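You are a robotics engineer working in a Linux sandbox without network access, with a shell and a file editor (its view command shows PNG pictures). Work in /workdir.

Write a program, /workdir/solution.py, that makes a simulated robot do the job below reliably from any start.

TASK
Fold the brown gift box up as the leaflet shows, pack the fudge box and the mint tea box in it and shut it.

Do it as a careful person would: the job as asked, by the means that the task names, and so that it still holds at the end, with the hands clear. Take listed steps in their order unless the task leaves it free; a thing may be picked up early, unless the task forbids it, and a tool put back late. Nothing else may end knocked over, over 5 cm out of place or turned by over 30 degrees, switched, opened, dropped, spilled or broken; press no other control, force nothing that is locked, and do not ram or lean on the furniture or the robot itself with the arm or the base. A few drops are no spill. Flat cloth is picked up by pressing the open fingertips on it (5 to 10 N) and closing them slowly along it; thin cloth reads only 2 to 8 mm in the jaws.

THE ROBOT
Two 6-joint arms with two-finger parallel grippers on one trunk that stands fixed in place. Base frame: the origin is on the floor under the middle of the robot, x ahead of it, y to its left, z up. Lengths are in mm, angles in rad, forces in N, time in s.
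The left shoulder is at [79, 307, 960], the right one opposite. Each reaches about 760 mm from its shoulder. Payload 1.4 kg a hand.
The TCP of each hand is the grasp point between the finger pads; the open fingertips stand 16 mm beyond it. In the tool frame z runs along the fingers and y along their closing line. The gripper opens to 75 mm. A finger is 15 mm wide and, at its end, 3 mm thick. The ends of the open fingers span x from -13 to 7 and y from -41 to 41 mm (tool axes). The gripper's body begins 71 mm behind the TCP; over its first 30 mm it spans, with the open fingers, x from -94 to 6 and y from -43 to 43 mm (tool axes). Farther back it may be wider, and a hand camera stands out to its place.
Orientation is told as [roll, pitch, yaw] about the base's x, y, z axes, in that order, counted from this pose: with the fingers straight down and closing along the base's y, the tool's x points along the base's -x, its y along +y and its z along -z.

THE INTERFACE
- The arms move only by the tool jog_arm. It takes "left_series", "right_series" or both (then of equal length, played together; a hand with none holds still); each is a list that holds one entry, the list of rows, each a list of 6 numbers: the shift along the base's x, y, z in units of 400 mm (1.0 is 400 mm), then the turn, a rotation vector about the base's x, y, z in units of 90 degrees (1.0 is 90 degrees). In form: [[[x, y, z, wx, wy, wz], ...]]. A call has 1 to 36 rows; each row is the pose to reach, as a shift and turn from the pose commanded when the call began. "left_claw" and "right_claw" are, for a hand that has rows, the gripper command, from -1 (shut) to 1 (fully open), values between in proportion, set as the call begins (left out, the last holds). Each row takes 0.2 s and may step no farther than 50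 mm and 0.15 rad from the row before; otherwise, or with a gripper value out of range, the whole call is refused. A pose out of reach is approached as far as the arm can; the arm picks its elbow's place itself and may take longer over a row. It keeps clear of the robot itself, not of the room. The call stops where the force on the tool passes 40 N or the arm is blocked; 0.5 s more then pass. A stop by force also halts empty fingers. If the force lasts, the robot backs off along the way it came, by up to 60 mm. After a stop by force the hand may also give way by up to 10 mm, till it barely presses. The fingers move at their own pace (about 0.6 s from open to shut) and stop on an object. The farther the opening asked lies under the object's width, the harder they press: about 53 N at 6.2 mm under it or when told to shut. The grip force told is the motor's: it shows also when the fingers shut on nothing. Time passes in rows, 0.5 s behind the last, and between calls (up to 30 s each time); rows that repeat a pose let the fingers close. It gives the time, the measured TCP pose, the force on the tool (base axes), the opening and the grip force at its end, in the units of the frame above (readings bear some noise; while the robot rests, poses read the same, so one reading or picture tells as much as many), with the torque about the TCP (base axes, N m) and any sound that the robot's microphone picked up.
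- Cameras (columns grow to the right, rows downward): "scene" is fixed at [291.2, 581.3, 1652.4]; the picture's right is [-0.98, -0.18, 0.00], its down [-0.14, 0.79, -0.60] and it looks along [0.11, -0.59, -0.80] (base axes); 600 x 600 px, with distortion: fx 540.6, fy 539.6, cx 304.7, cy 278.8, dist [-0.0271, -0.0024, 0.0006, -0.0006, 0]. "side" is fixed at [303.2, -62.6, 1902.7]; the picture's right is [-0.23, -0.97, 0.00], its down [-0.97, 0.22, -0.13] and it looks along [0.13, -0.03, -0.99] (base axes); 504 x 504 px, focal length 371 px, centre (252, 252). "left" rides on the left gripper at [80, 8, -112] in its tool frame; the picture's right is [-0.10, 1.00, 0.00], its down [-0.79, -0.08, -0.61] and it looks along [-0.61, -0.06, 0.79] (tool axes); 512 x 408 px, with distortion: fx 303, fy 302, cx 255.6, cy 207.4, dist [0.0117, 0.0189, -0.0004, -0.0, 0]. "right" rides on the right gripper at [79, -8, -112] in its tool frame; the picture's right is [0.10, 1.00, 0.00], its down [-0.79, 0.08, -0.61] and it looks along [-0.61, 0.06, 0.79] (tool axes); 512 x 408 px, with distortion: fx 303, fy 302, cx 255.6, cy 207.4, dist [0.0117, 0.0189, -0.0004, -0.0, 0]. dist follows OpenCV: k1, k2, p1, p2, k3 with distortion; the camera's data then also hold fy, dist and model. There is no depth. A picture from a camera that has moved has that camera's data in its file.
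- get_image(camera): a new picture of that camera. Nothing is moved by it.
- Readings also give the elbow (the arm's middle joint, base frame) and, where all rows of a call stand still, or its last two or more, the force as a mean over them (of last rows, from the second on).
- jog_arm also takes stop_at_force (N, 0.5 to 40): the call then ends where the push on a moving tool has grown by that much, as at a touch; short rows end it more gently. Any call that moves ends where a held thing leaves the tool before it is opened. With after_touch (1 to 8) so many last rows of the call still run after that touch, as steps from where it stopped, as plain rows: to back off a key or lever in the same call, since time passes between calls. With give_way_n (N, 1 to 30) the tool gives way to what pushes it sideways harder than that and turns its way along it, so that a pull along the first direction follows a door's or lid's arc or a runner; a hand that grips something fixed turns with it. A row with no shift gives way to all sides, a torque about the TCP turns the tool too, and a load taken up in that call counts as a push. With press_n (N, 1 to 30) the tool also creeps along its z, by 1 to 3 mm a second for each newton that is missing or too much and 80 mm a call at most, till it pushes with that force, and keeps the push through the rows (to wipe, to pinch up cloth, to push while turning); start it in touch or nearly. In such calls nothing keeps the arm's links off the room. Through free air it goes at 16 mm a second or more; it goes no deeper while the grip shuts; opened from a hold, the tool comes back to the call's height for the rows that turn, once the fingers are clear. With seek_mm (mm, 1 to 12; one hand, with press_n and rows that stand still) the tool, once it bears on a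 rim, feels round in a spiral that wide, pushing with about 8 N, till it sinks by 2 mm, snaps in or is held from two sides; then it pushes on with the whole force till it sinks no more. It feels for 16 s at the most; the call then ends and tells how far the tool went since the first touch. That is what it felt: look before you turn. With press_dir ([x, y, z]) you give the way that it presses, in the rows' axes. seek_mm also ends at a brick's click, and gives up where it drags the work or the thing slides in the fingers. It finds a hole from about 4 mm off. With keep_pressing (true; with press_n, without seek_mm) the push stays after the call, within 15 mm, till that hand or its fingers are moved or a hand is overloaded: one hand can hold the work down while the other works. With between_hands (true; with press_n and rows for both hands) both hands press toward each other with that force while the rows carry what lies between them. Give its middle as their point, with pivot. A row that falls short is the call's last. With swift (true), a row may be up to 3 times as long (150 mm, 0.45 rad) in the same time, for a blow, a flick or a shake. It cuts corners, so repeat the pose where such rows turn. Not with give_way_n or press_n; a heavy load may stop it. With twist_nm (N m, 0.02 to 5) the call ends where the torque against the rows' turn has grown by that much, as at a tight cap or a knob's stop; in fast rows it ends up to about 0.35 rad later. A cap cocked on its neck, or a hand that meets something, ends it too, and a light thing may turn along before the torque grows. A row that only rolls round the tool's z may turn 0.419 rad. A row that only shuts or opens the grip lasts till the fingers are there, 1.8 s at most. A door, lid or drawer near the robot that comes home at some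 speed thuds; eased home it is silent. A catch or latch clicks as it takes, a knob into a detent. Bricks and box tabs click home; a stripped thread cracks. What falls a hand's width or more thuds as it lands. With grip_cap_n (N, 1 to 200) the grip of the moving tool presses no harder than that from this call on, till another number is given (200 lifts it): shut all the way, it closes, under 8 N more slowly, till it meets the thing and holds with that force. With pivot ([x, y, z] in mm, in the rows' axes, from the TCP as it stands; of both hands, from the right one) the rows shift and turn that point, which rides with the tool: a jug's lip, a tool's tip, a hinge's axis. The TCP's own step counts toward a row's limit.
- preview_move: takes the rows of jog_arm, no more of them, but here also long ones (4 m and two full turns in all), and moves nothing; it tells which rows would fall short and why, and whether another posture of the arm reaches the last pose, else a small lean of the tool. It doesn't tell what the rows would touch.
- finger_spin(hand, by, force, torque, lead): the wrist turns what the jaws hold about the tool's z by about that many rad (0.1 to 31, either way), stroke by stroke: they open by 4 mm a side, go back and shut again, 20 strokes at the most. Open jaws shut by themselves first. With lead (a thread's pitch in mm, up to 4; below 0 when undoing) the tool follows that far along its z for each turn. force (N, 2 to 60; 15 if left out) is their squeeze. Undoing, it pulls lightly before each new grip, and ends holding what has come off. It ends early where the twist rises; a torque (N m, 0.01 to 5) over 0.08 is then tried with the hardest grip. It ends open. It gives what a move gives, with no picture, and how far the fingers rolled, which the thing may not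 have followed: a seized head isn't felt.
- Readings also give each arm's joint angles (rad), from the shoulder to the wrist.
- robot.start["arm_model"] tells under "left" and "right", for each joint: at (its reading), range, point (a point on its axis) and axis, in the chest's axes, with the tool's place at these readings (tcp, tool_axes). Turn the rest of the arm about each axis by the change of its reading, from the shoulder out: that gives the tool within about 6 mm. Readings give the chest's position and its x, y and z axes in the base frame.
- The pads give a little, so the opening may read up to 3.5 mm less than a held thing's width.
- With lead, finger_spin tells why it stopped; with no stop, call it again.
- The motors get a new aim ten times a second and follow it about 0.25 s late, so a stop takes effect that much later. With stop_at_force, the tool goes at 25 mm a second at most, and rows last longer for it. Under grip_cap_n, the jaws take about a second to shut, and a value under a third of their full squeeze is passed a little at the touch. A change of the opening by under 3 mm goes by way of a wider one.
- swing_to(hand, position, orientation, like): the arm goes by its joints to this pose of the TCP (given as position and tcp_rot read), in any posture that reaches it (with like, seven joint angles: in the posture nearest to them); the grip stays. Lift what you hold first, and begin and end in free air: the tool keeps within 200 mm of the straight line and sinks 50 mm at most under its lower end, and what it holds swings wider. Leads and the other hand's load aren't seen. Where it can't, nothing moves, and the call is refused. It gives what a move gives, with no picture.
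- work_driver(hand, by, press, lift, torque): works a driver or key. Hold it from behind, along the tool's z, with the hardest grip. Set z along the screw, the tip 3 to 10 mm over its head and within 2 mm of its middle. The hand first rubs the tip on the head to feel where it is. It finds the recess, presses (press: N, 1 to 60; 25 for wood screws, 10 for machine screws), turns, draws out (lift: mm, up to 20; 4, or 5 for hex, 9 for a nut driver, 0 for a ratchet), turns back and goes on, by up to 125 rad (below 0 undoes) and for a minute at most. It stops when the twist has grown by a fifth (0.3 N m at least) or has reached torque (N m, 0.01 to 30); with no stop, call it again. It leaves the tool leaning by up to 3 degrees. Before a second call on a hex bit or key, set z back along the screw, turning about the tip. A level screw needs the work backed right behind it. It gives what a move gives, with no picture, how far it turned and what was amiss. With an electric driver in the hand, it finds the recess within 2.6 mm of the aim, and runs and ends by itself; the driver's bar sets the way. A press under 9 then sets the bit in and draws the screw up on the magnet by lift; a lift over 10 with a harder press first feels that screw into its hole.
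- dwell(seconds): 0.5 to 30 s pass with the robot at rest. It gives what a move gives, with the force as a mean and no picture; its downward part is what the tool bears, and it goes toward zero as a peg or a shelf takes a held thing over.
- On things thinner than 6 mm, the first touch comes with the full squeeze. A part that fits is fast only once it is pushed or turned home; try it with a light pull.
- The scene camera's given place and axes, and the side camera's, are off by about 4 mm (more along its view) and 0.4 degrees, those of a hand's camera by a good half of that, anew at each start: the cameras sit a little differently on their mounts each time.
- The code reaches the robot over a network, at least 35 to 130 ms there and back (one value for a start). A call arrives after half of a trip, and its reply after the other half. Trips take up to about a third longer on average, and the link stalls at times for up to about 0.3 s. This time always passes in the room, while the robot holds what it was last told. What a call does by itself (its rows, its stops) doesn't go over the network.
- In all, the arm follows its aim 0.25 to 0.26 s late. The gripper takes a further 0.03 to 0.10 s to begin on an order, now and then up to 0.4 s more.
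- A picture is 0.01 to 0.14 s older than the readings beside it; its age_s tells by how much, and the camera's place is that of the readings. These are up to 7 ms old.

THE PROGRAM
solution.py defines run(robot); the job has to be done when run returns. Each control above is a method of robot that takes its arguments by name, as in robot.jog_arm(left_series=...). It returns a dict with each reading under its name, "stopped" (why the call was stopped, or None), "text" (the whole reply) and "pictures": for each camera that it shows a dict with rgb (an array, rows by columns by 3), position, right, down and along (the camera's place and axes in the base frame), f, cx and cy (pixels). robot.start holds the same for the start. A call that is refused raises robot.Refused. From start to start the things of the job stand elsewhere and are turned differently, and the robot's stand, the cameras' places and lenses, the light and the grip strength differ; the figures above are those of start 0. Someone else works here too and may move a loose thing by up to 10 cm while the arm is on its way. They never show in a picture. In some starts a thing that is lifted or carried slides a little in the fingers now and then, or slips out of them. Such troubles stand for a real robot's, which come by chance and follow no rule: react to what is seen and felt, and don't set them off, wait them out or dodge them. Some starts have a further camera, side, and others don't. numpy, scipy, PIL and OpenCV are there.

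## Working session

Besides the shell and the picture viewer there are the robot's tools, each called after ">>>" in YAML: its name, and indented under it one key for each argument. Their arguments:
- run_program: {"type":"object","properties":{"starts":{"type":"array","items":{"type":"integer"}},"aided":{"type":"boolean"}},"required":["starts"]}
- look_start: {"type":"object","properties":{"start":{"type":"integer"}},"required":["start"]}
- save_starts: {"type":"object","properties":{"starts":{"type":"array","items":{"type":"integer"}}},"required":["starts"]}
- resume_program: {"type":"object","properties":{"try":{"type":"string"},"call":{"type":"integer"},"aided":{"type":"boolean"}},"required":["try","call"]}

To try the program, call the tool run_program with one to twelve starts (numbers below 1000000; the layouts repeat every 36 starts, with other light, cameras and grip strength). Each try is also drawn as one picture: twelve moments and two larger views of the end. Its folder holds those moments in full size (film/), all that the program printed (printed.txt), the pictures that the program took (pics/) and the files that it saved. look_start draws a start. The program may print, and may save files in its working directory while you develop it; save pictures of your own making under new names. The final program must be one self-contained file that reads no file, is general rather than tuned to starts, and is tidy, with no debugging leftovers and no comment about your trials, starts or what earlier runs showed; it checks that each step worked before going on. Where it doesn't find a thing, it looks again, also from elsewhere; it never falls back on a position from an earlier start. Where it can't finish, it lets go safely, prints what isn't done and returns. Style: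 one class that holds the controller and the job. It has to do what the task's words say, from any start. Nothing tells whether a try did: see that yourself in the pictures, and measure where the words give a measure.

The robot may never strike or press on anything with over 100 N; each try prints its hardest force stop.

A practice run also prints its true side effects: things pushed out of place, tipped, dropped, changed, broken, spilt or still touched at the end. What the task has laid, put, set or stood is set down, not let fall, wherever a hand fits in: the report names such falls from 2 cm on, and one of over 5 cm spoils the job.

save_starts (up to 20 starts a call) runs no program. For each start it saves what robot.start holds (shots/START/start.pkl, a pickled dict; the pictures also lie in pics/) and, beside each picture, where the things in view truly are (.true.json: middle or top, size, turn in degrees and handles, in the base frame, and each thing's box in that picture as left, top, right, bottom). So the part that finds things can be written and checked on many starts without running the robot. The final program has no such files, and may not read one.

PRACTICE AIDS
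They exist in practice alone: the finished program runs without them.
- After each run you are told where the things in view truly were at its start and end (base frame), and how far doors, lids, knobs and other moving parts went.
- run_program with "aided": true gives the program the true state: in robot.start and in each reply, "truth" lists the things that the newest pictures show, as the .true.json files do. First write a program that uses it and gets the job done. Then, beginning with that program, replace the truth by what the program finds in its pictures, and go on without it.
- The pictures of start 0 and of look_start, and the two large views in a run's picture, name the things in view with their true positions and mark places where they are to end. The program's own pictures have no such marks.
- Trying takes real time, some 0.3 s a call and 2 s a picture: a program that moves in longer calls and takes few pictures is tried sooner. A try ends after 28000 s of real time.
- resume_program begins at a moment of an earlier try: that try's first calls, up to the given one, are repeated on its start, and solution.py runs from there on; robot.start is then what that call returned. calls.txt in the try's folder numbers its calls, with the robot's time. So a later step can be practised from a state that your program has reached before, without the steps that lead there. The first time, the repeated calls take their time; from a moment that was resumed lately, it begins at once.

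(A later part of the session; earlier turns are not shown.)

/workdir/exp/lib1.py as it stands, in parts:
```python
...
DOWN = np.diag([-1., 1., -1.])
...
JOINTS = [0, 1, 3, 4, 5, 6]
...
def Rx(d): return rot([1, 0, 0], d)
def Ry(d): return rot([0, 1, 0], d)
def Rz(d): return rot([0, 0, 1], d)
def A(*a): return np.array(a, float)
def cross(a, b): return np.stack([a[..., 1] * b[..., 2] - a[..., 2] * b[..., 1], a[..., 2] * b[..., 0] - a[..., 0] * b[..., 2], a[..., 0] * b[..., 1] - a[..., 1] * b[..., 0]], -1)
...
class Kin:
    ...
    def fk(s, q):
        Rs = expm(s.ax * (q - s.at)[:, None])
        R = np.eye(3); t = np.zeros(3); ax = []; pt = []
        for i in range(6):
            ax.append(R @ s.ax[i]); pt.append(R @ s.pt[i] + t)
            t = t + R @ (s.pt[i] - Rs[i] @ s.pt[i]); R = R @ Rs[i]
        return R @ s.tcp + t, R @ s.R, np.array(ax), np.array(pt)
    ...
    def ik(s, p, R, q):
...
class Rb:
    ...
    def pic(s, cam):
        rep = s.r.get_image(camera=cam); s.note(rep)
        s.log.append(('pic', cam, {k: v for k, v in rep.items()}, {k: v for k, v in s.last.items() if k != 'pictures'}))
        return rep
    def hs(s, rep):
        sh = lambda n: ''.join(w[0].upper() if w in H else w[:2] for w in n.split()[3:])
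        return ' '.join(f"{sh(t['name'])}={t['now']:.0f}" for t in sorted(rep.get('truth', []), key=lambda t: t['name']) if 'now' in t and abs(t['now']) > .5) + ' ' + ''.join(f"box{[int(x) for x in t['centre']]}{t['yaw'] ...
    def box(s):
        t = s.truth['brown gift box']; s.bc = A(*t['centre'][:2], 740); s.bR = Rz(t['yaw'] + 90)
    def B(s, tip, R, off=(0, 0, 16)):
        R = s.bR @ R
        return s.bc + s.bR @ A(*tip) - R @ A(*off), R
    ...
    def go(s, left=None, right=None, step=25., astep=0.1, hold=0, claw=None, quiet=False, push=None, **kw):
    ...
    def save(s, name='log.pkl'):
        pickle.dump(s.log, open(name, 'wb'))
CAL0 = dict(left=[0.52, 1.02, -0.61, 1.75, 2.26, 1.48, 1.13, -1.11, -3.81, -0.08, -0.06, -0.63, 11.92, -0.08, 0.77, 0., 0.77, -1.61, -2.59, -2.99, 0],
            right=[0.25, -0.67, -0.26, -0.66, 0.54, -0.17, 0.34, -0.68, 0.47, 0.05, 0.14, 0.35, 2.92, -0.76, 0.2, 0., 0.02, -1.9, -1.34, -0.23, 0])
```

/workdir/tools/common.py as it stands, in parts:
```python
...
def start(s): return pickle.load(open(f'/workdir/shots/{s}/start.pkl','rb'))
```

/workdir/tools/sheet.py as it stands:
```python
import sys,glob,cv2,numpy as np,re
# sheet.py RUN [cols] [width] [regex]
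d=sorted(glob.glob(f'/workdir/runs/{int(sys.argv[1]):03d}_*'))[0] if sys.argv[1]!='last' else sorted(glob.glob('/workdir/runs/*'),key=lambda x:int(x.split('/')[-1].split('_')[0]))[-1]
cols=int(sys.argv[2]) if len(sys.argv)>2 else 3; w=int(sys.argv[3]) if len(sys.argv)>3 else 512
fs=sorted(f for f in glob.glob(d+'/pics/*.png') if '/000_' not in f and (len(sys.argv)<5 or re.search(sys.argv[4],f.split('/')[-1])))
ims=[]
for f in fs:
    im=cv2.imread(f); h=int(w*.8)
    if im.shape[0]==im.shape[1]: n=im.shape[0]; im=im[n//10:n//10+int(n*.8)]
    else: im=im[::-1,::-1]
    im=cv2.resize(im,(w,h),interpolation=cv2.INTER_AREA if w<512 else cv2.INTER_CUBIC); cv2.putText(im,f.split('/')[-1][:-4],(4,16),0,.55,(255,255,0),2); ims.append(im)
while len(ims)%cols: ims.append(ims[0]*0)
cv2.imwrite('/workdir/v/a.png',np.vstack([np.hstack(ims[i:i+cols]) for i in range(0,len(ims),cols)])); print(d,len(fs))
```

```bash
cd /workdir; cat > tools/last.sh <<'E'
#!/bin/bash
ls -d /workdir/runs/* | sort -t/ -k4 -n | tail -1
E
chmod +x tools/last.sh; head -12 $(tools/last.sh)/printed.txt; python3 tools/sheet.py last 3 512
```

```text
t=4 r [ -1.4 -40.4 120.7] e [-1.4 -0.4  0.7] [-0. -0.  1.] F [-3. -1. -0.] g 0.0  box[412, -100, 741]-86/0
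t=6 r [ -6.3 -40.7  27.7] e [-6.3 -0.7 -2.3] [-0.  1. -0.] F [0. 0. 1.] g 0.0  box[412, -100, 741]-86/0
t=7 r [ -4.2 -40.7   5.9] e [-4.2 -0.7 -2.1] [-0.  1.  0.] F [-1. -0.  1.] g 0.0  box[412, -100, 741]-86/0
t=8 r [ -2.2 -40.3   3. ] e [-2.2 -0.3 -1. ] [-0.  1.  0.] F [-0.  1.  1.] g 0.0  box[412, -100, 741]-86/0
t=8 r [ -2.5 -40.3   2.6] e [-2.5 -0.3  2.6] [-0.  1.  0.] F [-0.  0.  2.] g 0.0  box[412, -100, 741]-86/0
t=9 r [ -2.7 -39.6   2.2] e [-2.7  0.4  6.2] [-0.  1.  0.] F [-2. -1.  4.] g 0.0  box[412, -100, 741]-86/0
t=10 r [ -2.5 -40.2   1.5] e [-2.5 -0.2 16.5] [ 1.  1. -0.] F [-0. -1. 10.] g 0.0  box[412, -100, 741]-86/0
t=14 l [ -4.2 250.3  57.9] e [-4.2  3.3 -2.1] [ 1.  1. -1.] F [-4.  1. -0.] g 75.1  box[412, -100, 741]-86/0
t=14 l [ -7.  250.4  17. ] e [-7.   3.4 -3. ] [1. 2. 0.] F [-0.  1.  0.] g 75.1  box[412, -100, 741]-86/0
t=15 l [ -2. 248.   6.] e [-2.  1. -2.] [0. 1. 0.] F [ 2. -1.  0.] g 75.1  box[412, -100, 741]-86/0
t=16 l [  0.4 247.7   4.6] e [0.4 0.7 0.6] [0. 0. 0.] F [ 1. -0.  1.] g 75.1  box[412, -100, 741]-86/0
t=17 l [  0.2 246.6   2.8] e [ 0.2 -0.4  0.8] [-0. -0. -0.] F [1. 0. 5.] g 75.1  box[412, -100, 741]-86/0
/workdir/runs/006_start0 3
```

```bash
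cd /workdir && cat > exp/e4.py <<'E'
def run(robot):
    r = Rb(robot, CAL0); r.box(); r.bc = A(411.8, -99.5, 740)
    Rr = Rx(15) @ DOWN
    r.go(right=r.B((0, -40, 120), Rr), claw={'right': -1}, quiet=True)
    for z in (20, 4, -28):
        r.go(right=r.B((0, -40, z), Rr), step=20, quiet=z > 0)
    off = (0, 37.5, 16); r.off['left'] = A(*off)
    for tilt, mode in ((10, 'arm'), (10, 'jaw'), (30, 'jaw'), (50, 'jaw'), (65, 'jaw')):
        print('---', tilt, mode)
        Rl = Rx(-tilt) @ DOWN
        r.go(left=r.B((0, 262, 40), Rl, off), claw={'left': 1}, quiet=True)
        for z in (12, 4, -1):
            r.go(left=r.B((0, 243, z), Rl, off), step=10, quiet=z > 0)
        if mode == 'arm':
            for v in (230, 220, 210):
                r.go(left=r.B((0, v, -1), Rl, off), step=3)
            for v, z in ((210, 6), (210, 14), (210, 25)):
                r.go(left=r.B((0, v, z), Rl, off), step=2)
        else:
            for g in (.7, .4, .1, -.2, -.6):
                r.go(left=r.B((0, 243, -1), Rl, off), claw={'left': g})
            r.go(left=r.B((0, 243, 14), Rl, off), step=2)
        r.pic('left')
        r.go(left=r.B((0, 262, 40), Rl, off))
    r.save()
E
cat exp/lib1.py exp/e4.py > solution.py
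```

```text
(no output)
```

>>> run_program:
  starts: [0]
  aided: true

```text
start 0: the program ran to its end; ended at 76 s after 64 calls; force stops 0; side effects: welcome box is still touched; picture: runs/007_start0/film.png
truly, at the start (base frame, mm): brown gift box middle [412.0, -100.0, 741.0], turned -86.0 degrees; fudge box middle [576.0, 158.0, 750.0], turned 102.0 degrees; brown gift box inside top [416.0, -99.0, 743.0], turned -86.0 degrees; mint tea box middle [464.0, -472.0, 750.0], turned 11.0 degrees; brown gift box right inner wall middle [426.0, -306.0, 741.0], turned to 0.0 degrees (shut 90.0, open 0.0); brown gift box left inner wall middle [398.0, 107.0, 741.0], turned to 0.0 degrees (shut 90.0, open 0.0); brown gift box right wall top middle [423.0, -271.0, 741.0], turned to 0.0 degrees (shut 90.0, open 0.0); brown gift box right front ear middle [325.0, -234.0, 741.0], turned to -0.0 degrees (shut 90.0, open 0.0); brown gift box left wall top middle [400.0, 72.0, 741.0], turned to 0.0 degrees (shut 90.0, open 0.0); brown gift box right outer wall middle [421.0, -235.0, 741.0], turned to 0.0 degrees (shut 90.0, open 0.0)
truly, at the end (base frame, mm): brown gift box middle [412.0, -100.0, 741.0], turned -86.0 degrees; fudge box middle [576.0, 158.0, 750.0], turned 102.0 degrees; brown gift box inside top [416.0, -100.0, 743.0], turned -86.0 degrees; mint tea box middle [464.0, -472.0, 750.0], turned 11.0 degrees; brown gift box left inner wall middle [398.0, 107.0, 742.0], turned to 0.3 degrees (shut 90.0, open 0.0); brown gift box right outer wall middle [421.0, -236.0, 742.0], turned to 0.4 degrees (shut 90.0, open 0.0); brown gift box front wall middle [316.0, -107.0, 742.0], turned to 0.1 degrees (shut 90.0, open 0.0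); brown gift box back wall middle [509.0, -93.0, 741.0], turned to 0.0 degrees (shut 90.0, open 0.0); brown gift box left wall top middle [401.0, 71.0, 742.0], turned to 0.2 degrees (shut 90.0, open 0.0); brown gift box right front ear middle [326.0, -235.0, 742.0], turned to 0.0 degrees (shut 90.0, open 0.0); brown gift box right wall top middle [424.0, -271.0, 742.0], turned to -0.1 degrees (shut 90.0, open 0.0); brown gift box right back ear middle [516.0, -222.0, 742.0], turned to 0.0 degrees (shut 90.0, open 0.0); brown gift box left outer wall middle [403.0, 36.0, 741.0], turned to 0.0 degrees (shut 90.0, open 0.0); brown gift box right inner wall middle [426.0, -307.0, 742.0], turned to -0.1 degrees (shut 90.0, open 0.0); brown gift box left back ear middle [498.0, 35.0, 742.0], turned to 0.0 degrees (shut 90.0, open 0.0); brown gift box left front ear middle [308.0, 22.0, 742.0], turned to 0.0 degrees (shut 90.0, open 0.0)
truly, parts that move: brown gift box right inner wall turns from 90 (shut) to 0 (open) degrees: 0 at the start, -0.1 to 0 on the way, -0.1 at the end; brown gift box left inner wall turns from 90 (shut) to 0 (open) degrees: 0 at the start, 0 to 2.5 on the way, 0.3 at the end; brown gift box right wall top turns from 90 (shut) to 0 (open) degrees: 0 at the start, -0.1 to 0 on the way, -0.1 at the end; brown gift box right front ear turns from 90 (shut) to 0 (open) degrees: -0 at the start, -0 to -0 on the way, 0 at the end; brown gift box left wall top turns from 90 (shut) to 0 (open) degrees: 0 at the start, -0.3 to 2.8 on the way, 0.2 at the end; brown gift box right outer wall turns from 90 (shut) to 0 (open) degrees: 0 at the start, 0 to 0.5 on the way, 0.4 at the end; brown gift box front wall turns from 90 (shut) to 0 (open) degrees: 0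 at the start, 0 to 0.1 on the way, 0.1 at the end; brown gift box back wall turns from 90 (shut) to 0 (open) degrees: -0 at the start, -0 to -0 on the way, 0 at the end
6/0
t=42 l [ -2.3 246.1  -0.5] e [-2.3  3.1  0.5] [0. 1. 0.] F [-0.  2.  6.] g 63.8  box[412, -100, 741]-86/0
t=43 l [ -1.3 246.1  -0.7] e [-1.3  3.1  0.3] [0. 0. 0.] F [0. 2. 4.] g 53.1  box[412, -100, 741]-86/0
t=44 l [  1.1 246.3  -1.7] e [ 1.1  3.3 -0.7] [ 1. -0.  0.] F [-1.  0.  0.] g 40.7  box[412, -100, 741]-86/0
t=46 l [  1.6 243.4  -1.1] e [ 1.6  0.4 -0.1] [ 0. -0.  0.] F [1. 2. 0.] g 29.7  box[412, -100, 741]-86/0
t=47 l [  0.1 243.6  -0.8] e [0.1 0.6 0.2] [-0.  0.  0.] F [-1.  1.  0.] g 14.7  box[412, -100, 741]-86/0
t=49 l [ -1.8 245.3  10.5] e [-1.8  2.3 -3.5] [0. 0. 0.] F [ 0. -1. -1.] g 14.7  box[412, -100, 741]-86/0
t=50 l [  4.  261.6  38.8] e [ 4.  -0.4 -1.2] [ 0. -1.  0.] F [-1.  0. -1.] g 14.7  box[412, -100, 741]-86/0
--- 50 jaw
t=55 l [ -0.5 242.    1.7] e [-0.5 -1.   2.7] [-0.  0.  0.] F [-1.  2.  4.] g 74.9  box[412, -100, 741]-86/0
t=56 l [  1.1 241.7  -0.7] e [ 1.1 -1.3  0.3] [-0. -0.  0.] F [1. 2. 4.] g 63.5  box[412, -100, 741]-86/0
t=57 l [  0.3 244.6  -4. ] e [ 0.3  1.6 -3. ] [ 1. -0.  0.] F [2. 1. 3.] g 53.1  box[412, -100, 741]-86/0
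t=58 l [ -0.8 245.4  -3. ] e [-0.8  2.4 -2. ] [ 0. -0.  0.] F [-1.  0. -2.] g 41.7  box[412, -100, 741]-86/0
t=59 l [ -0.9 243.6  -2.7] e [-0.9  0.6 -1.7] [ 0. -0. -0.] F [-0.  0. -0.] g 29.6  box[412, -100, 741]-86/0
t=60 l [ -1.  243.6  -2.6] e [-1.   0.6 -1.6] [0. 0. 0.] F [-0. -0. -1.] g 14.7  box[412, -100, 741]-86/0
t=62 l [ -1.2 244.3  11.3] e [-1.2  1.3 -2.7] [0. 0. 0.] F [ 1. -0. -2.] g 14.7  box[412, -100, 741]-86/0
t=63 l [  5.8 262.7  37.9] e [ 5.8  0.7 -2.1] [ 0. -1.  1.] F [-0. -1. -1.] g 14.7  box[412, -100, 741]-86/0
--- 65 jaw
t=67 l [  0.6 243.1   0.6] e [0.6 0.1 1.6] [-0.  0.  0.] F [-3.  1.  3.] g 74.6  box[412, -100, 741]-86/0
t=68 l [ -0.9 243.2  -2.2] e [-0.9  0.2 -1.2] [-0.  0.  0.] F [-2.  0.  1.] g 63.8  box[412, -100, 741]-86/0
t=69 l [ -0.4 243.2  -1.2] e [-0.4  0.2 -0.2] [-0.  0.  0.] F [ 0.  1. -2.] g 53.0  box[412, -100, 741]-86/0
t=71 l [ -0.  243.8  -1.2] e [-0.   0.8 -0.2] [-0.  0.  0.] F [ 0. -0. -2.] g 41.7  box[412, -100, 741]-86/0
t=72 l [ -1.  242.6  -1.5] e [-1.  -0.4 -0.5] [-0.  0. -0.] F [ 0. -0. -0.] g 29.7  box[412, -100, 741]-86/0
t=73 l [ -0.4 242.5  -0.6] e [-0.4 -0.5  0.4] [-0.  0. -0.] F [ 1.  1. -2.] g 14.7  box[412, -100, 741]-86/0
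t=75 l [ -1.9 243.3  11.5] e [-1.9  0.3 -2.5] [-0.  0.  0.] F [ 2. -1. -2.] g 14.7  box[412, -100, 741]-86/0
t=76 l [  4.6 261.3  37.5] e [ 4.6 -0.7 -2.5] [ 0. -1.  0.] F [-0. -0. -0.] g 14.7  box[412, -100, 741]-86/0
```

```bash
cd /workdir; head -n -24 $(tools/last.sh)/printed.txt; python3 tools/sheet.py last 3 512
```

```text
t=8 r [ -4.9 -40.3   0.8] e [-4.9 -0.3 28.8] [ 1.  1. -0.] F [-1. -3. 17.] g 0.0  box[412, -100, 741]-86/0
--- 10 arm
t=14 l [ -0.8 243.6   2.6] e [-0.8  0.6  3.6] [0. 0. 0.] F [-3.  1.  5.] g 75.1  box[412, -100, 741]-86/0
t=16 l [ -1.2 242.    3.1] e [-1.2 12.   4.1] [2. 1. 0.] F [-2.  5.  4.] g 75.1  box[412, -100, 741]-86/0
t=17 l [ -1.6 236.3   2.8] e [-1.6 16.3  3.8] [3. 1. 0.] F [-2.  5.  4.] g 75.1  box[412, -100, 741]-86/0
t=18 l [ -1.9 233.7   2.9] e [-1.9 23.7  3.9] [4. 1. 0.] F [-2.  6.  4.] g 75.1  box[412, -100, 741]-86/0
t=20 l [ -0.6 233.4   5.1] e [-0.6 23.4 -0.9] [4. 1. 0.] F [ 2.  4. -2.] g 75.1  box[412, -100, 741]-86/0
t=21 l [ -1.3 233.8   9.5] e [-1.3 23.8 -4.5] [4. 1. 0.] F [ 0.  4. -1.] g 75.1 Louwa=2 box[412, -100, 741]-86/0
t=23 l [ -0.7 232.6  21.4] e [-0.7 22.6 -3.6] [4. 1. 0.] F [ 1.  3. -1.] g 75.1 Linwa=2 Louwa=4 Lwato=3 box[412, -100, 741]-86/0
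t=24 l [ -2.8 265.2  37.1] e [-2.8  3.2 -2.9] [1. 1. 1.] F [ 4. -1. -2.] g 75.1 Linwa=1 Lwato=1 box[412, -100, 741]-86/0
--- 10 jaw
t=28 l [  0.3 242.5   2.9] e [ 0.3 -0.5  3.9] [-0. -0. -0.] F [-3.  2.  4.] g 75.1 Linwa=1 Lwato=1 box[412, -100, 741]-86/0
t=29 l [  0.6 243.2   2.2] e [0.6 0.2 3.2] [-0. -0. -0.] F [-3.  1.  3.] g 64.3 Linwa=1 Lwato=1 box[412, -100, 741]-86/0
t=30 l [  0.4 247.1   1.3] e [0.4 4.1 2.3] [ 1. -0. -0.] F [-2.  2.  3.] g 52.2 Linwa=1 Lwato=1 box[412, -100, 741]-86/0
t=31 l [  0.3 251.3   0.7] e [0.3 8.3 1.7] [ 2. -0.  0.] F [-2.  3.  5.] g 41.2 Linwa=1 Lwato=1 box[412, -100, 741]-86/0
t=32 l [  0.6 256.5   0.2] e [ 0.6 13.5  1.2] [ 3. -0.  0.] F [1. 3. 4.] g 30.6 Linwa=1 Lwato=1 box[412, -100, 741]-86/0
t=33 l [  0.  262.5   0.5] e [ 0.  19.5  1.5] [4. 0. 0.] F [1. 5. 4.] g 15.4  box[412, -100, 741]-86/0
t=35 l [ -3.2 249.8  11.3] e [-3.2  6.8 -2.7] [ 1.  1. -0.] F [ 1. -0. -1.] g 14.4  box[412, -100, 741]-86/0
t=36 l [  1.1 263.9  38.7] e [ 1.1  1.9 -1.3] [ 0. -0.  0.] F [ 1. -2. -1.] g 14.4  box[412, -100, 741]-86/0
--- 30 jaw
t=41 l [ -2.8 246.3   2.3] e [-2.8  3.3  3.3] [0. 1. 0.] F [1. 2. 6.] g 75.1  box[412, -100, 741]-86/0
t=42 l [ -2.3 246.1  -0.5] e [-2.3  3.1  0.5] [0. 1. 0.] F [-0.  2.  6.] g 63.8  box[412, -100, 741]-86/0
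/workdir/runs/007_start0 5
```

```bash
cd /workdir && cat > exp/e5.py <<'E'
def run(robot):
    r = Rb(robot, CAL0); r.box(); r.bc = A(411.8, -99.5, 740)
    Rr = Rx(30) @ DOWN
    r.go(right=r.B((30, -70, 120), Rr), claw={'right': -1}, quiet=True)
    for z in (20, 4, -24):
        r.go(right=r.B((30, -70, z), Rr), step=20, quiet=z > 0)
    off = (0, -37.5, 16); r.off['left'] = A(*off)
    Rl = Ry(-12) @ Rx(-20) @ Rz(-90) @ DOWN
    v = 70
    P = lambda u, z: r.B((u, v, z), Rl, off)
    arc = lambda a, rho=42: P(-64 - rho * np.cos(np.radians(a)), 1.5 + rho * np.sin(np.radians(a)))
    r.go(left=P(-136, 60), claw={'left': 1}, quiet=True)
    for z in (12, 4, 0):
        r.go(left=P(-135, z), step=10, quiet=z > 0)
    r.go(left=P(-100, 0), step=4)
    r.go(left=P(-100, 12), step=2)
    r.go(left=P(-97, 25), step=3)
    r.pic('left')
    a0 = 40
    for a in (45, 70, 90, 110, 130, 150, 165):
        r.go(left=[arc(x) for x in np.arange(a0, a + 1, 5)], step=8)
        a0 = a - 50 if a > 80 else a - 30
        r.go(left=[arc(x) for x in np.arange(a, a0 - 1, -10)], step=8)
        if a in (90, 150): r.pic('left')
    r.go(left=[arc(x) for x in np.arange(a0, 40, -10)], step=8)
    for k in range(3):
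        rep = robot.dwell(seconds=5); print(r.hs(rep))
    r.pic('left')
    r.save()
E
cat exp/lib1.py exp/e5.py > solution.py
```

```text
(no output)
```

>>> run_program:
  starts: [0]
  aided: true

```text
start 0: the program ran to its end; ended at 73 s after 33 calls; force stops 0; side effects: welcome box is still touched; picture: runs/008_start0/film.png
truly, at the start (base frame, mm): brown gift box middle [412.0, -100.0, 741.0], turned -86.0 degrees; fudge box middle [576.0, 158.0, 750.0], turned 102.0 degrees; brown gift box inside top [416.0, -99.0, 743.0], turned -86.0 degrees; mint tea box middle [464.0, -472.0, 750.0], turned 11.0 degrees; brown gift box right inner wall middle [426.0, -306.0, 741.0], turned to 0.0 degrees (shut 90.0, open 0.0); brown gift box left inner wall middle [398.0, 107.0, 741.0], turned to 0.0 degrees (shut 90.0, open 0.0); brown gift box right wall top middle [423.0, -271.0, 741.0], turned to 0.0 degrees (shut 90.0, open 0.0); brown gift box right front ear middle [325.0, -234.0, 741.0], turned to -0.0 degrees (shut 90.0, open 0.0); brown gift box left wall top middle [400.0, 72.0, 741.0], turned to 0.0 degrees (shut 90.0, open 0.0); brown gift box right outer wall middle [421.0, -235.0, 741.0], turned to 0.0 degrees (shut 90.0, open 0.0)
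truly, at the end (base frame, mm): brown gift box middle [419.0, -94.0, 741.0], turned -90.0 degrees; fudge box middle [576.0, 158.0, 750.0], turned 102.0 degrees; brown gift box inside top [423.0, -94.0, 743.0], turned -90.0 degrees; mint tea box middle [464.0, -472.0, 750.0], turned 11.0 degrees; brown gift box right outer wall middle [419.0, -230.0, 741.0], turned to 0.0 degrees (shut 90.0, open 0.0); brown gift box left front ear middle [324.0, 34.0, 742.0], turned to 0.0 degrees (shut 90.0, open 0.0); brown gift box right back ear middle [515.0, -223.0, 742.0], turned to 0.0 degrees (shut 90.0, open 0.0); brown gift box front wall middle [323.0, -94.0, 742.0], turned to 0.1 degrees (shut 90.0, open 0.0); brown gift box right wall top middle [420.0, -266.0, 742.0], turned to -0.0 degrees (shut 90.0, open 0.0); brown gift box back wall middle [516.0, -94.0, 741.0], turned to 0.0 degrees (shut 90.0, open 0.0); brown gift box left outer wall middle [419.0, 42.0, 742.0], turned to 0.0 degrees (shut 90.0, open 0.0); brown gift box left wall top middle [419.0, 78.0, 742.0], turned to -0.0 degrees (shut 90.0, open 0.0); brown gift box right inner wall middle [420.0, -301.0, 742.0], turned to -0.0 degrees (shut 90.0, open 0.0); brown gift box right front ear middle [324.0, -223.0, 742.0], turned to 0.0 degrees (shut 90.0, open 0.0); brown gift box left inner wall middle [419.0, 113.0, 742.0], turned to -0.0 degrees (shut 90.0, open 0.0); brown gift box right lid wing middle [612.0, -210.0, 741.0], turned to 0.0 degrees (shut 90.0, open 0.0)
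truly, parts that move: brown gift box right inner wall turns from 90 (shut) to 0 (open) degrees: 0 at the start, 0 to 0 on the way, -0 at the end; brown gift box left inner wall turns from 90 (shut) to 0 (open) degrees: 0 at the start, 0 to 0 on the way, -0 at the end; brown gift box right wall top turns from 90 (shut) to 0 (open) degrees: 0 at the start, 0 to 0 on the way, -0 at the end; brown gift box right front ear turns from 90 (shut) to 0 (open) degrees: -0 at the start, -0 to -0 on the way, 0 at the end; brown gift box left wall top turns from 90 (shut) to 0 (open) degrees: 0 at the start, 0 to 0 on the way, -0 at the end; brown gift box right outer wall turns from 90 (shut) to 0 (open) degrees: 0 at the start, 0 to 0 on the way, 0 at the end; brown gift box right back ear turns from 90 (shut) to 0 (open) degrees: 0 at the start, 0 to 0 on the way, 0 at the end; brown gift box back wall turns from 90 (shut) to 0 (open) degrees: -0 at the start, -0 to -0 on the way, 0 at the end
t=8 r [ 32.  -68.8   1.5] e [ 2.   1.2 25.5] [ 2.  0. -1.] F [-1. -3. 12.] g 0.0  box[412, -100, 741]-86/0
t=15 l [-136.6   70.6    6.2] e [-1.6  0.6  6.2] [ 0.  0. -0.] F [-1.  0. 11.] g 75.0  box[412, -99, 741]-86/0
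t=18 l [-132.6   72.4    5.5] e [-32.6   2.4   5.5] [ 0.  6. -1.] F [-8.  4.  8.] g 75.1  box[412, -99, 741]-86/0
t=20 l [-122.9   75.1    7.6] e [-22.9   5.1  -4.4] [ 1.  4. -1.] F [-3. -0. -0.] g 75.1  box[414, -98, 741]-87/0
t=21 l [-100.    73.8   22.1] e [-3.   3.8 -2.9] [ 1.  1. -0.] F [-0. -1. -1.] g 75.1  box[419, -95, 741]-90/0
t=22 l [-95.6  72.4  27.6] e [-1.9  2.4 -3.6] [ 0.  0. -0.] F [-1. -0. -2.] g 75.1  box[419, -95, 741]-90/0
t=24 l [-105.6   75.3   10.2] e [-1.   5.3 -2.2] [ 1.  0. -0.] F [-0.  1.  1.] g 75.1  box[419, -95, 741]-90/0
t=26 l [-79.2  71.6  38.5] e [-0.8  1.6 -2.5] [-0.  0.  0.] F [-1.  2.  1.] g 75.1  box[419, -95, 741]-90/0
t=28 l [-100.    75.6   23.5] e [-3.8  5.6 -5. ] [ 1.  1. -0.] F [ 2. -0.  0.] g 75.1  box[419, -95, 741]-90/0
t=31 l [-66.3  71.1  41.3] e [-2.3  1.1 -2.2] [-0.  0.  0.] F [-3.  4.  0.] g 75.1  box[419, -95, 741]-90/0
t=32 l [-100.1   75.6   23.1] e [-3.9  5.6 -5.4] [ 1.  1. -0.] F [1. 1. 0.] g 75.1  box[419, -95, 741]-90/0
t=36 l [-50.2  70.1  39.9] e [-0.6  0.1 -1.1] [-0.  0. -0.] F [-3.  3.  0.] g 75.1  box[419, -95, 741]-90/0
t=38 l [-86.   73.   34.5] e [-1.   3.  -3.4] [ 1.  0. -0.] F [ 2. -2. -1.] g 75.1  box[419, -95, 741]-90/0
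t=42 l [-36.5  70.3  31.8] e [ 0.5  0.3 -1.9] [ 0. -0. -0.] F [-4.  3.  1.] g 75.1  box[419, -95, 741]-90/0
t=44 l [-73.2  72.6  40. ] e [-1.9  2.6 -2.8] [ 0.  1. -0.] F [ 2. -2. -1.] g 75.1  box[419, -95, 741]-90/0
t=47 l [-28.4  73.2  21.3] e [-0.8  3.2 -1.2] [0. 0. 0.] F [-3.  2.  1.] g 75.1  box[419, -94, 741]-90/0
t=49 l [-57.1  71.9  38.9] e [-0.4  1.9 -4. ] [ 1.  0. -0.] F [ 3. -3. -1.] g 75.1  box[419, -94, 741]-90/0
t=52 l [-26.9  72.8   9.4] e [-3.4  2.8 -3. ] [ 0.  0. -0.] F [-2.  1.  1.] g 75.1  box[419, -94, 741]-90/0
t=54 l [-46.6  70.5  36.6] e [-0.3  0.5 -2.9] [ 0.  0. -0.] F [ 2. -3. -2.] g 75.1  box[419, -94, 741]-90/0
t=56 l [-94.8  75.5  27.7] e [-1.1  5.5 -3.5] [ 1.  1. -0.] F [ 2. -2. -1.] g 75.1  box[419, -94, 741]-90/0
 box[419, -94, 741]-90/0
 box[419, -94, 741]-90/0
 box[419, -94, 741]-90/0
```

```bash
cd /workdir && cat > exp/e5.py <<'E'
def run(robot):
    r = Rb(robot, CAL0); r.box(); r.bc = A(411.8, -99.5, 740)
    Rr = Rx(30) @ DOWN
    r.go(right=r.B((-92, -40, 120), Rr), claw={'right': -1}, quiet=True)
    for z in (20, 4, -24):
        r.go(right=r.B((-92, -40, z), Rr), step=20, quiet=z > 0)
    off = (0, 37.5, 16); r.off['left'] = A(*off)
    Rl = Rx(-10) @ DOWN
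    P = lambda v, z: r.B((-95, v, z), Rl, off)
    arc = lambda a, rho=40: P(100 + rho * np.cos(np.radians(a)), 1.5 + rho * np.sin(np.radians(a)))
    r.go(left=P(166, 60), claw={'left': 1}, quiet=True)
    for z in (12, 4, 0):
        r.go(left=P(165, z), step=10, quiet=z > 0)
    r.go(left=P(130, 0), step=4)
    r.pic('left')
    r.go(left=P(130, 12), step=2)
    r.go(left=P(128, 25), step=3)
    r.pic('left')
    a0 = 40
    for a in (45, 70, 90, 110, 130, 150, 165):
        r.go(left=[arc(x) for x in np.arange(a0, a + 1, 5)], step=8)
        a0 = a - 60 if a > 80 else a - 35
        r.go(left=[arc(x) for x in np.arange(a, a0 - 1, -10)], step=8)
        if a in (90, 150): r.pic('left')
    r.go(left=[arc(x) for x in np.arange(a0, 40, -10)], step=8)
    for k in range(3):
        rep = robot.dwell(seconds=5); print(r.hs(rep))
    r.pic('left')
    r.save()
E
cat exp/lib1.py exp/e5.py > solution.py
```

```text
(no output)
```

>>> run_program:
  starts: [0]
  aided: true

```text
start 0: the program ran to its end; ended at 75 s after 34 calls; force stops 0; side effects: welcome box front is still touched; picture: runs/009_start0/film.png
truly, at the start (base frame, mm): brown gift box middle [412.0, -100.0, 741.0], turned -86.0 degrees; fudge box middle [576.0, 158.0, 750.0], turned 102.0 degrees; brown gift box inside top [416.0, -99.0, 743.0], turned -86.0 degrees; mint tea box middle [464.0, -472.0, 750.0], turned 11.0 degrees; brown gift box right inner wall middle [426.0, -306.0, 741.0], turned to 0.0 degrees (shut 90.0, open 0.0); brown gift box left inner wall middle [398.0, 107.0, 741.0], turned to 0.0 degrees (shut 90.0, open 0.0); brown gift box right wall top middle [423.0, -271.0, 741.0], turned to 0.0 degrees (shut 90.0, open 0.0); brown gift box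 right front ear middle [325.0, -234.0, 741.0], turned to -0.0 degrees (shut 90.0, open 0.0); brown gift box left wall top middle [400.0, 72.0, 741.0], turned to 0.0 degrees (shut 90.0, open 0.0); brown gift box right outer wall middle [421.0, -235.0, 741.0], turned to 0.0 degrees (shut 90.0, open 0.0)
truly, at the end (base frame, mm): brown gift box middle [413.0, -91.0, 742.0], turned -87.0 degrees; fudge box middle [576.0, 158.0, 750.0], turned 102.0 degrees; brown gift box inside top [417.0, -91.0, 743.0], turned -87.0 degrees; mint tea box middle [464.0, -472.0, 750.0], turned 11.0 degrees; brown gift box front wall middle [317.0, -97.0, 741.0], turned to 0.0 degrees (shut 90.0, open 0.0); brown gift box left front ear middle [310.0, 31.0, 748.0], turned to 12.7 degrees (shut 90.0, open 0.0); brown gift box right front ear middle [325.0, -225.0, 742.0], turned to 0.1 degrees (shut 90.0, open 0.0); brown gift box left outer wall middle [405.0, 44.0, 742.0], turned to 0.1 degrees (shut 90.0, open 0.0); brown gift box right outer wall middle [421.0, -227.0, 742.0], turned to 0.0 degrees (shut 90.0, open 0.0); brown gift box left wall top middle [402.0, 80.0, 742.0], turned to 0.0 degrees (shut 90.0, open 0.0); brown gift box right wall top middle [423.0, -263.0, 742.0], turned to -0.0 degrees (shut 90.0, open 0.0); brown gift box left inner wall middle [400.0, 115.0, 742.0], turned to 0.0 degrees (shut 90.0, open 0.0); brown gift box right inner wall middle [425.0, -298.0, 742.0], turned to -0.0 degrees (shut 90.0, open 0.0); brown gift box back wall middle [509.0, -86.0, 742.0], turned to -0.0 degrees (shut 90.0, open 0.0); brown gift box left back ear middle [500.0, 43.0, 742.0], turned to 0.1 degrees (shut 90.0, open 0.0); brown gift box right back ear middle [515.0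, -214.0, 742.0], turned to 0.1 degrees (shut 90.0, open 0.0)
truly, parts that move: brown gift box right inner wall turns from 90 (shut) to 0 (open) degrees: 0 at the start, 0 to 0 on the way, -0 at the end; brown gift box left inner wall turns from 90 (shut) to 0 (open) degrees: 0 at the start, 0 to 0 on the way, 0 at the end; brown gift box right wall top turns from 90 (shut) to 0 (open) degrees: 0 at the start, 0 to 0 on the way, -0 at the end; brown gift box right front ear turns from 90 (shut) to 0 (open) degrees: -0 at the start, -0 to 0.1 on the way, 0.1 at the end; brown gift box left wall top turns from 90 (shut) to 0 (open) degrees: 0 at the start, 0 to 0 on the way, 0 at the end; brown gift box right outer wall turns from 90 (shut) to 0 (open) degrees: 0 at the start, 0 to 0.1 on the way, 0 at the end; brown gift box front wall turns from 90 (shut) to 0 (open) degrees: 0 at the start, 0 to 0.1 on the way, 0 at the end; brown gift box left front ear turns from 90 (shut) to 0 (open) degrees: -0 at the start, -0 to 34.4 on the way, 12.7 at the end
t=8 r [-95.5 -38.    1.2] e [-3.5  2.  25.2] [ 3.  2. -2.] F [  1. -11.  26.] g 0.0  box[412, -97, 741]-86/0
t=15 l [-97.7 166.5   3.2] e [-2.7  1.5  3.2] [0. 0. 0.] F [-2.  1.  6.] g 75.1  box[413, -93, 742]-87/0
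t=17 l [-99.  161.3   3.8] e [-4.  31.3  3.8] [6. 1. 0.] F [-0.  8.  6.] g 75.1  box[413, -93, 742]-87/0
t=19 l [-97.5 161.3   6.9] e [-2.5 31.3 -5.1] [6. 1. 0.] F [ 2.  3. -1.] g 75.1 Lfrea=1 box[413, -93, 742]-87/0
t=21 l [-98.  159.8  18.2] e [-3.  31.8 -6.8] [ 6.  1. -0.] F [ 1.  5. -1.] g 75.1 Lfrea=12 box[413, -93, 742]-87/0
t=22 l [-97.9 159.6  20. ] e [-2.9 31.3 -9.8] [ 6.  1. -0.] F [ 2.  5. -1.] g 75.1 Lfrea=14 box[413, -93, 742]-87/0
t=23 l [-98.  162.1   9.7] e [-3.  23.5 -2.2] [ 5.  0. -0.] F [0. 2. 1.] g 75.1 Lfrea=5 box[413, -93, 742]-87/0
t=26 l [-98.8 151.   38.3] e [-3.8 37.4 -0.8] [ 8.  1. -0.] F [-1.  9.  3.] g 75.1 Lfrea=34 box[413, -93, 742]-87/0
t=28 l [-97.3 138.1  21.6] e [-2.3  7.5 -5.7] [1. 1. 0.] F [ 2. -1. -0.] g 75.1 Lfrea=13 box[413, -93, 742]-87/0
t=31 l [-96.9  99.8  41.2] e [-1.9 -0.2 -0.3] [-0.  0. -0.] F [-2.  2.  1.] g 75.1 Lfrea=13 box[413, -93, 742]-87/0
t=33 l [-99.8 138.1  17.6] e [-4.8  3.5 -3.9] [ 1.  1. -0.] F [-0. -0.  1.] g 75.1 Lfrea=13 box[413, -93, 742]-87/0
t=37 l [-97.5  87.7  37.9] e [-2.5  1.4 -1.2] [ 0.  0. -0.] F [-2.  3.  0.] g 75.1 Lfrea=13 box[413, -93, 742]-87/0
t=39 l [-96.8 128.7  29.3] e [-1.8  3.  -2.9] [1. 1. 0.] F [ 2. -3. -1.] g 75.1 Lfrea=13 box[413, -92, 742]-87/0
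t=43 l [-93.6  75.2  33. ] e [1.4 0.9 0.9] [-0. -0.  0.] F [-1.  2.  0.] g 75.1 Lfrea=13 box[413, -92, 742]-87/0
t=45 l [-97.3 115.3  36.6] e [-2.3  1.6 -2.5] [ 1.  0. -0.] F [ 2. -2. -1.] g 75.1 Lfrea=13 box[413, -92, 742]-87/0
t=49 l [-95.1  67.   21.1] e [-0.1  1.6 -0.4] [0. 0. 0.] F [-2.  3.  1.] g 75.1 Lfrea=13 box[413, -92, 742]-87/0
t=51 l [-95.8 102.6  38.6] e [-0.8  2.6 -2.9] [1. 0. 0.] F [ 2. -3. -1.] g 75.1 Lfrea=13 box[413, -92, 742]-87/0
t=55 l [-94.9  63.3  11.5] e [ 0.1  1.9 -0.3] [0. 0. 0.] F [-2.  3.  1.] g 75.1 Lfrea=13 box[413, -92, 742]-87/0
t=57 l [-97.   90.5  36.9] e [-2.   0.8 -3.3] [0. 0. 0.] F [ 1. -3.  0.] g 75.1 Lfrea=13 box[413, -92, 742]-87/0
t=59 l [-96.1 131.6  27.7] e [-1.1  3.3 -2. ] [1. 0. 0.] F [ 1. -2. -0.] g 75.1 Lfrea=13 box[413, -92, 742]-87/0
Lfrea=13 box[413, -92, 742]-87/0
Lfrea=13 box[413, -91, 742]-87/0
Lfrea=13 box[413, -91, 742]-87/0
```

```bash
cd /workdir && cat > tools/stiff.py <<'E'
import sys; sys.path.insert(0,'/workdir/exp')
from lib1 import *
from common import start
np.set_printoptions(precision=2)
st=start(0)
for run in ('007_start0','009_start0'):
  log=pickle.load(open(f'/workdir/runs/{run}/log.pkl','rb'))
  for h in H:
    K=Kin(st['arm_model'][h],np.array(st['chest position']))
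    E=[];T=[]
    for l in log:
        if l[0]=='jog':
            q=np.array(l[2][h+'_joint angles'])[JOINTS]
            p,R,ax,pt=K.fk(q); pc,Rc=l[3][h]
            qc,_=K.ik(pc,Rc,q)
            J=np.r_[np.cross(ax,p-pt).T/1000,ax.T]
            tau=J.T@np.r_[np.array(l[2][h+'_ft_force']),np.array(l[2][h+'_moment'])]
            E.append(qc-q);T.append(tau)
    E=np.array(E);T=np.array(T)
    idx=range(2,12) if h=='left' else (2,3,4,20)
    for i in idx: print(run,h,i,np.degrees(E[i]),T[i])
E
cd tools; python3 stiff.py
```

```text
007_start0 left 2 [-0.03  0.08 -0.09  0.14 -0.03  0.03] [-0.19  0.07  0.28  0.23  0.09 -0.  ]
007_start0 left 3 [-0.03  0.08 -0.09  0.14 -0.03  0.03] [-0.05 -0.06 -0.08 -0.02  0.03 -0.01]
007_start0 left 4 [-0.03  1.02 -1.37 -0.79 -0.7   1.35] [ 0.32  0.76  1.47  0.89 -0.02 -0.07]
007_start0 left 5 [ 0.55  0.72 -0.95 -0.85  0.17  0.94] [-0.07  0.58  1.27  0.81  0.12 -0.1 ]
007_start0 left 6 [ 0.43  1.16  0.65 -0.6   0.59  0.53] [-0.36 -0.55 -0.43 -0.12  0.03 -0.01]
007_start0 left 7 [ 0.23  1.82  0.38 -1.39  0.29 -0.76] [ 0.26 -1.33  0.23  0.83 -0.21  0.06]
007_start0 left 8 [ 1.08  1.69 -0.75 -1.45 -1.04  1.31] [-1.36 -0.83  0.74  1.05  0.57 -0.22]
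007_start0 left 9 [ 1.38  1.89 -1.24 -1.47 -2.12  1.44] [-1.12 -0.79  0.79  1.1   0.5  -0.22]
007_start0 left 10 [ 1.77  1.67 -1.   -2.7  -3.1   1.89] [-1.38 -0.49  1.27  1.39  0.65 -0.32]
007_start0 left 11 [ 1.42 -1.55 -0.47 -1.94 -3.23  1.39] [-1.79  0.53  0.23 -0.06  0.85 -0.22]
007_start0 right 2 [ 0.02  1.25  0.59 -1.32 -0.1  -0.65] [ 0.01 -0.71 -0.05  0.34 -0.15  0.09]
007_start0 right 3 [ 0.41  5.15  1.09 -5.87  1.17 -0.01] [-0.87 -5.87 -2.31  0.91 -0.53  0.09]
007_start0 right 4 [ 0.53  5.04  1.09 -5.87  1.57 -0.01] [-1.08 -5.79 -2.05  1.08 -0.48  0.05]
007_start0 right 20 [ 0.7   4.98  1.09 -5.75  2.09 -0.01] [-1.4  -6.08 -2.43  0.89 -0.39  0.06]
009_start0 left 2 [-0.03  0.08 -0.09  0.14 -0.03  0.03] [-0.21  0.07  0.31  0.25  0.1  -0.  ]
009_start0 left 3 [-0.03  0.08 -0.09  0.14 -0.03  0.03] [-0.09 -0.06 -0.07 -0.02  0.04 -0.01]
009_start0 left 4 [ 0.08  0.6  -0.12 -1.57 -0.56  1.28] [ 0.41  0.66  1.34  0.8  -0.06 -0.11]
009_start0 left 5 [-0.12  0.95  0.48 -0.78  0.05 -0.06] [ 0.03 -0.66 -0.71 -0.24 -0.1   0.05]
009_start0 left 6 [-0.11  1.21  0.36 -1.3   0.06 -0.08] [ 0.48 -1.25 -0.07  0.53 -0.34  0.05]
009_start0 left 7 [-0.1   1.71  0.25 -1.91  0.06 -0.09] [ 0.35 -1.59 -0.25  0.54 -0.3   0.07]
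009_start0 left 8 [ 1.48  1.82 -1.45 -4.9  -2.95  2.05] [-1.59 -0.79  1.5   1.75  0.71 -0.34]
009_start0 left 9 [ 1.2  -1.93 -1.22 -3.28 -3.39  1.48] [-1.24  0.75  0.82  0.34  0.65 -0.2 ]
009_start0 left 10 [ 1.55 -2.06 -1.91 -3.03 -3.38  2.35] [-1.28  1.13  1.57  0.79  0.74 -0.32]
009_start0 left 11 [ 1.53 -1.79 -2.11 -2.38 -3.64  2.21] [-1.7   0.93  1.27  0.63  0.95 -0.34]
009_start0 right 2 [ 0.11  0.97  0.53 -1.87 -0.07 -0.53] [-0.03 -0.36  0.23  0.36 -0.16  0.1 ]
009_start0 right 3 [ 1.42  4.75  0.71 -6.04  3.43 -0.23] [-3.19 -6.83 -2.65  0.94 -1.15  0.24]
009_start0 right 4 [ 1.42  4.23  0.71 -5.24  4.87 -0.63] [-1.97 -5.06 -1.8   0.74 -1.02  0.17]
009_start0 right 20 [ 1.42  4.06  0.6  -4.95  5.27 -0.69] [-1.8  -4.93 -1.39  0.95 -1.18  0.23]
```

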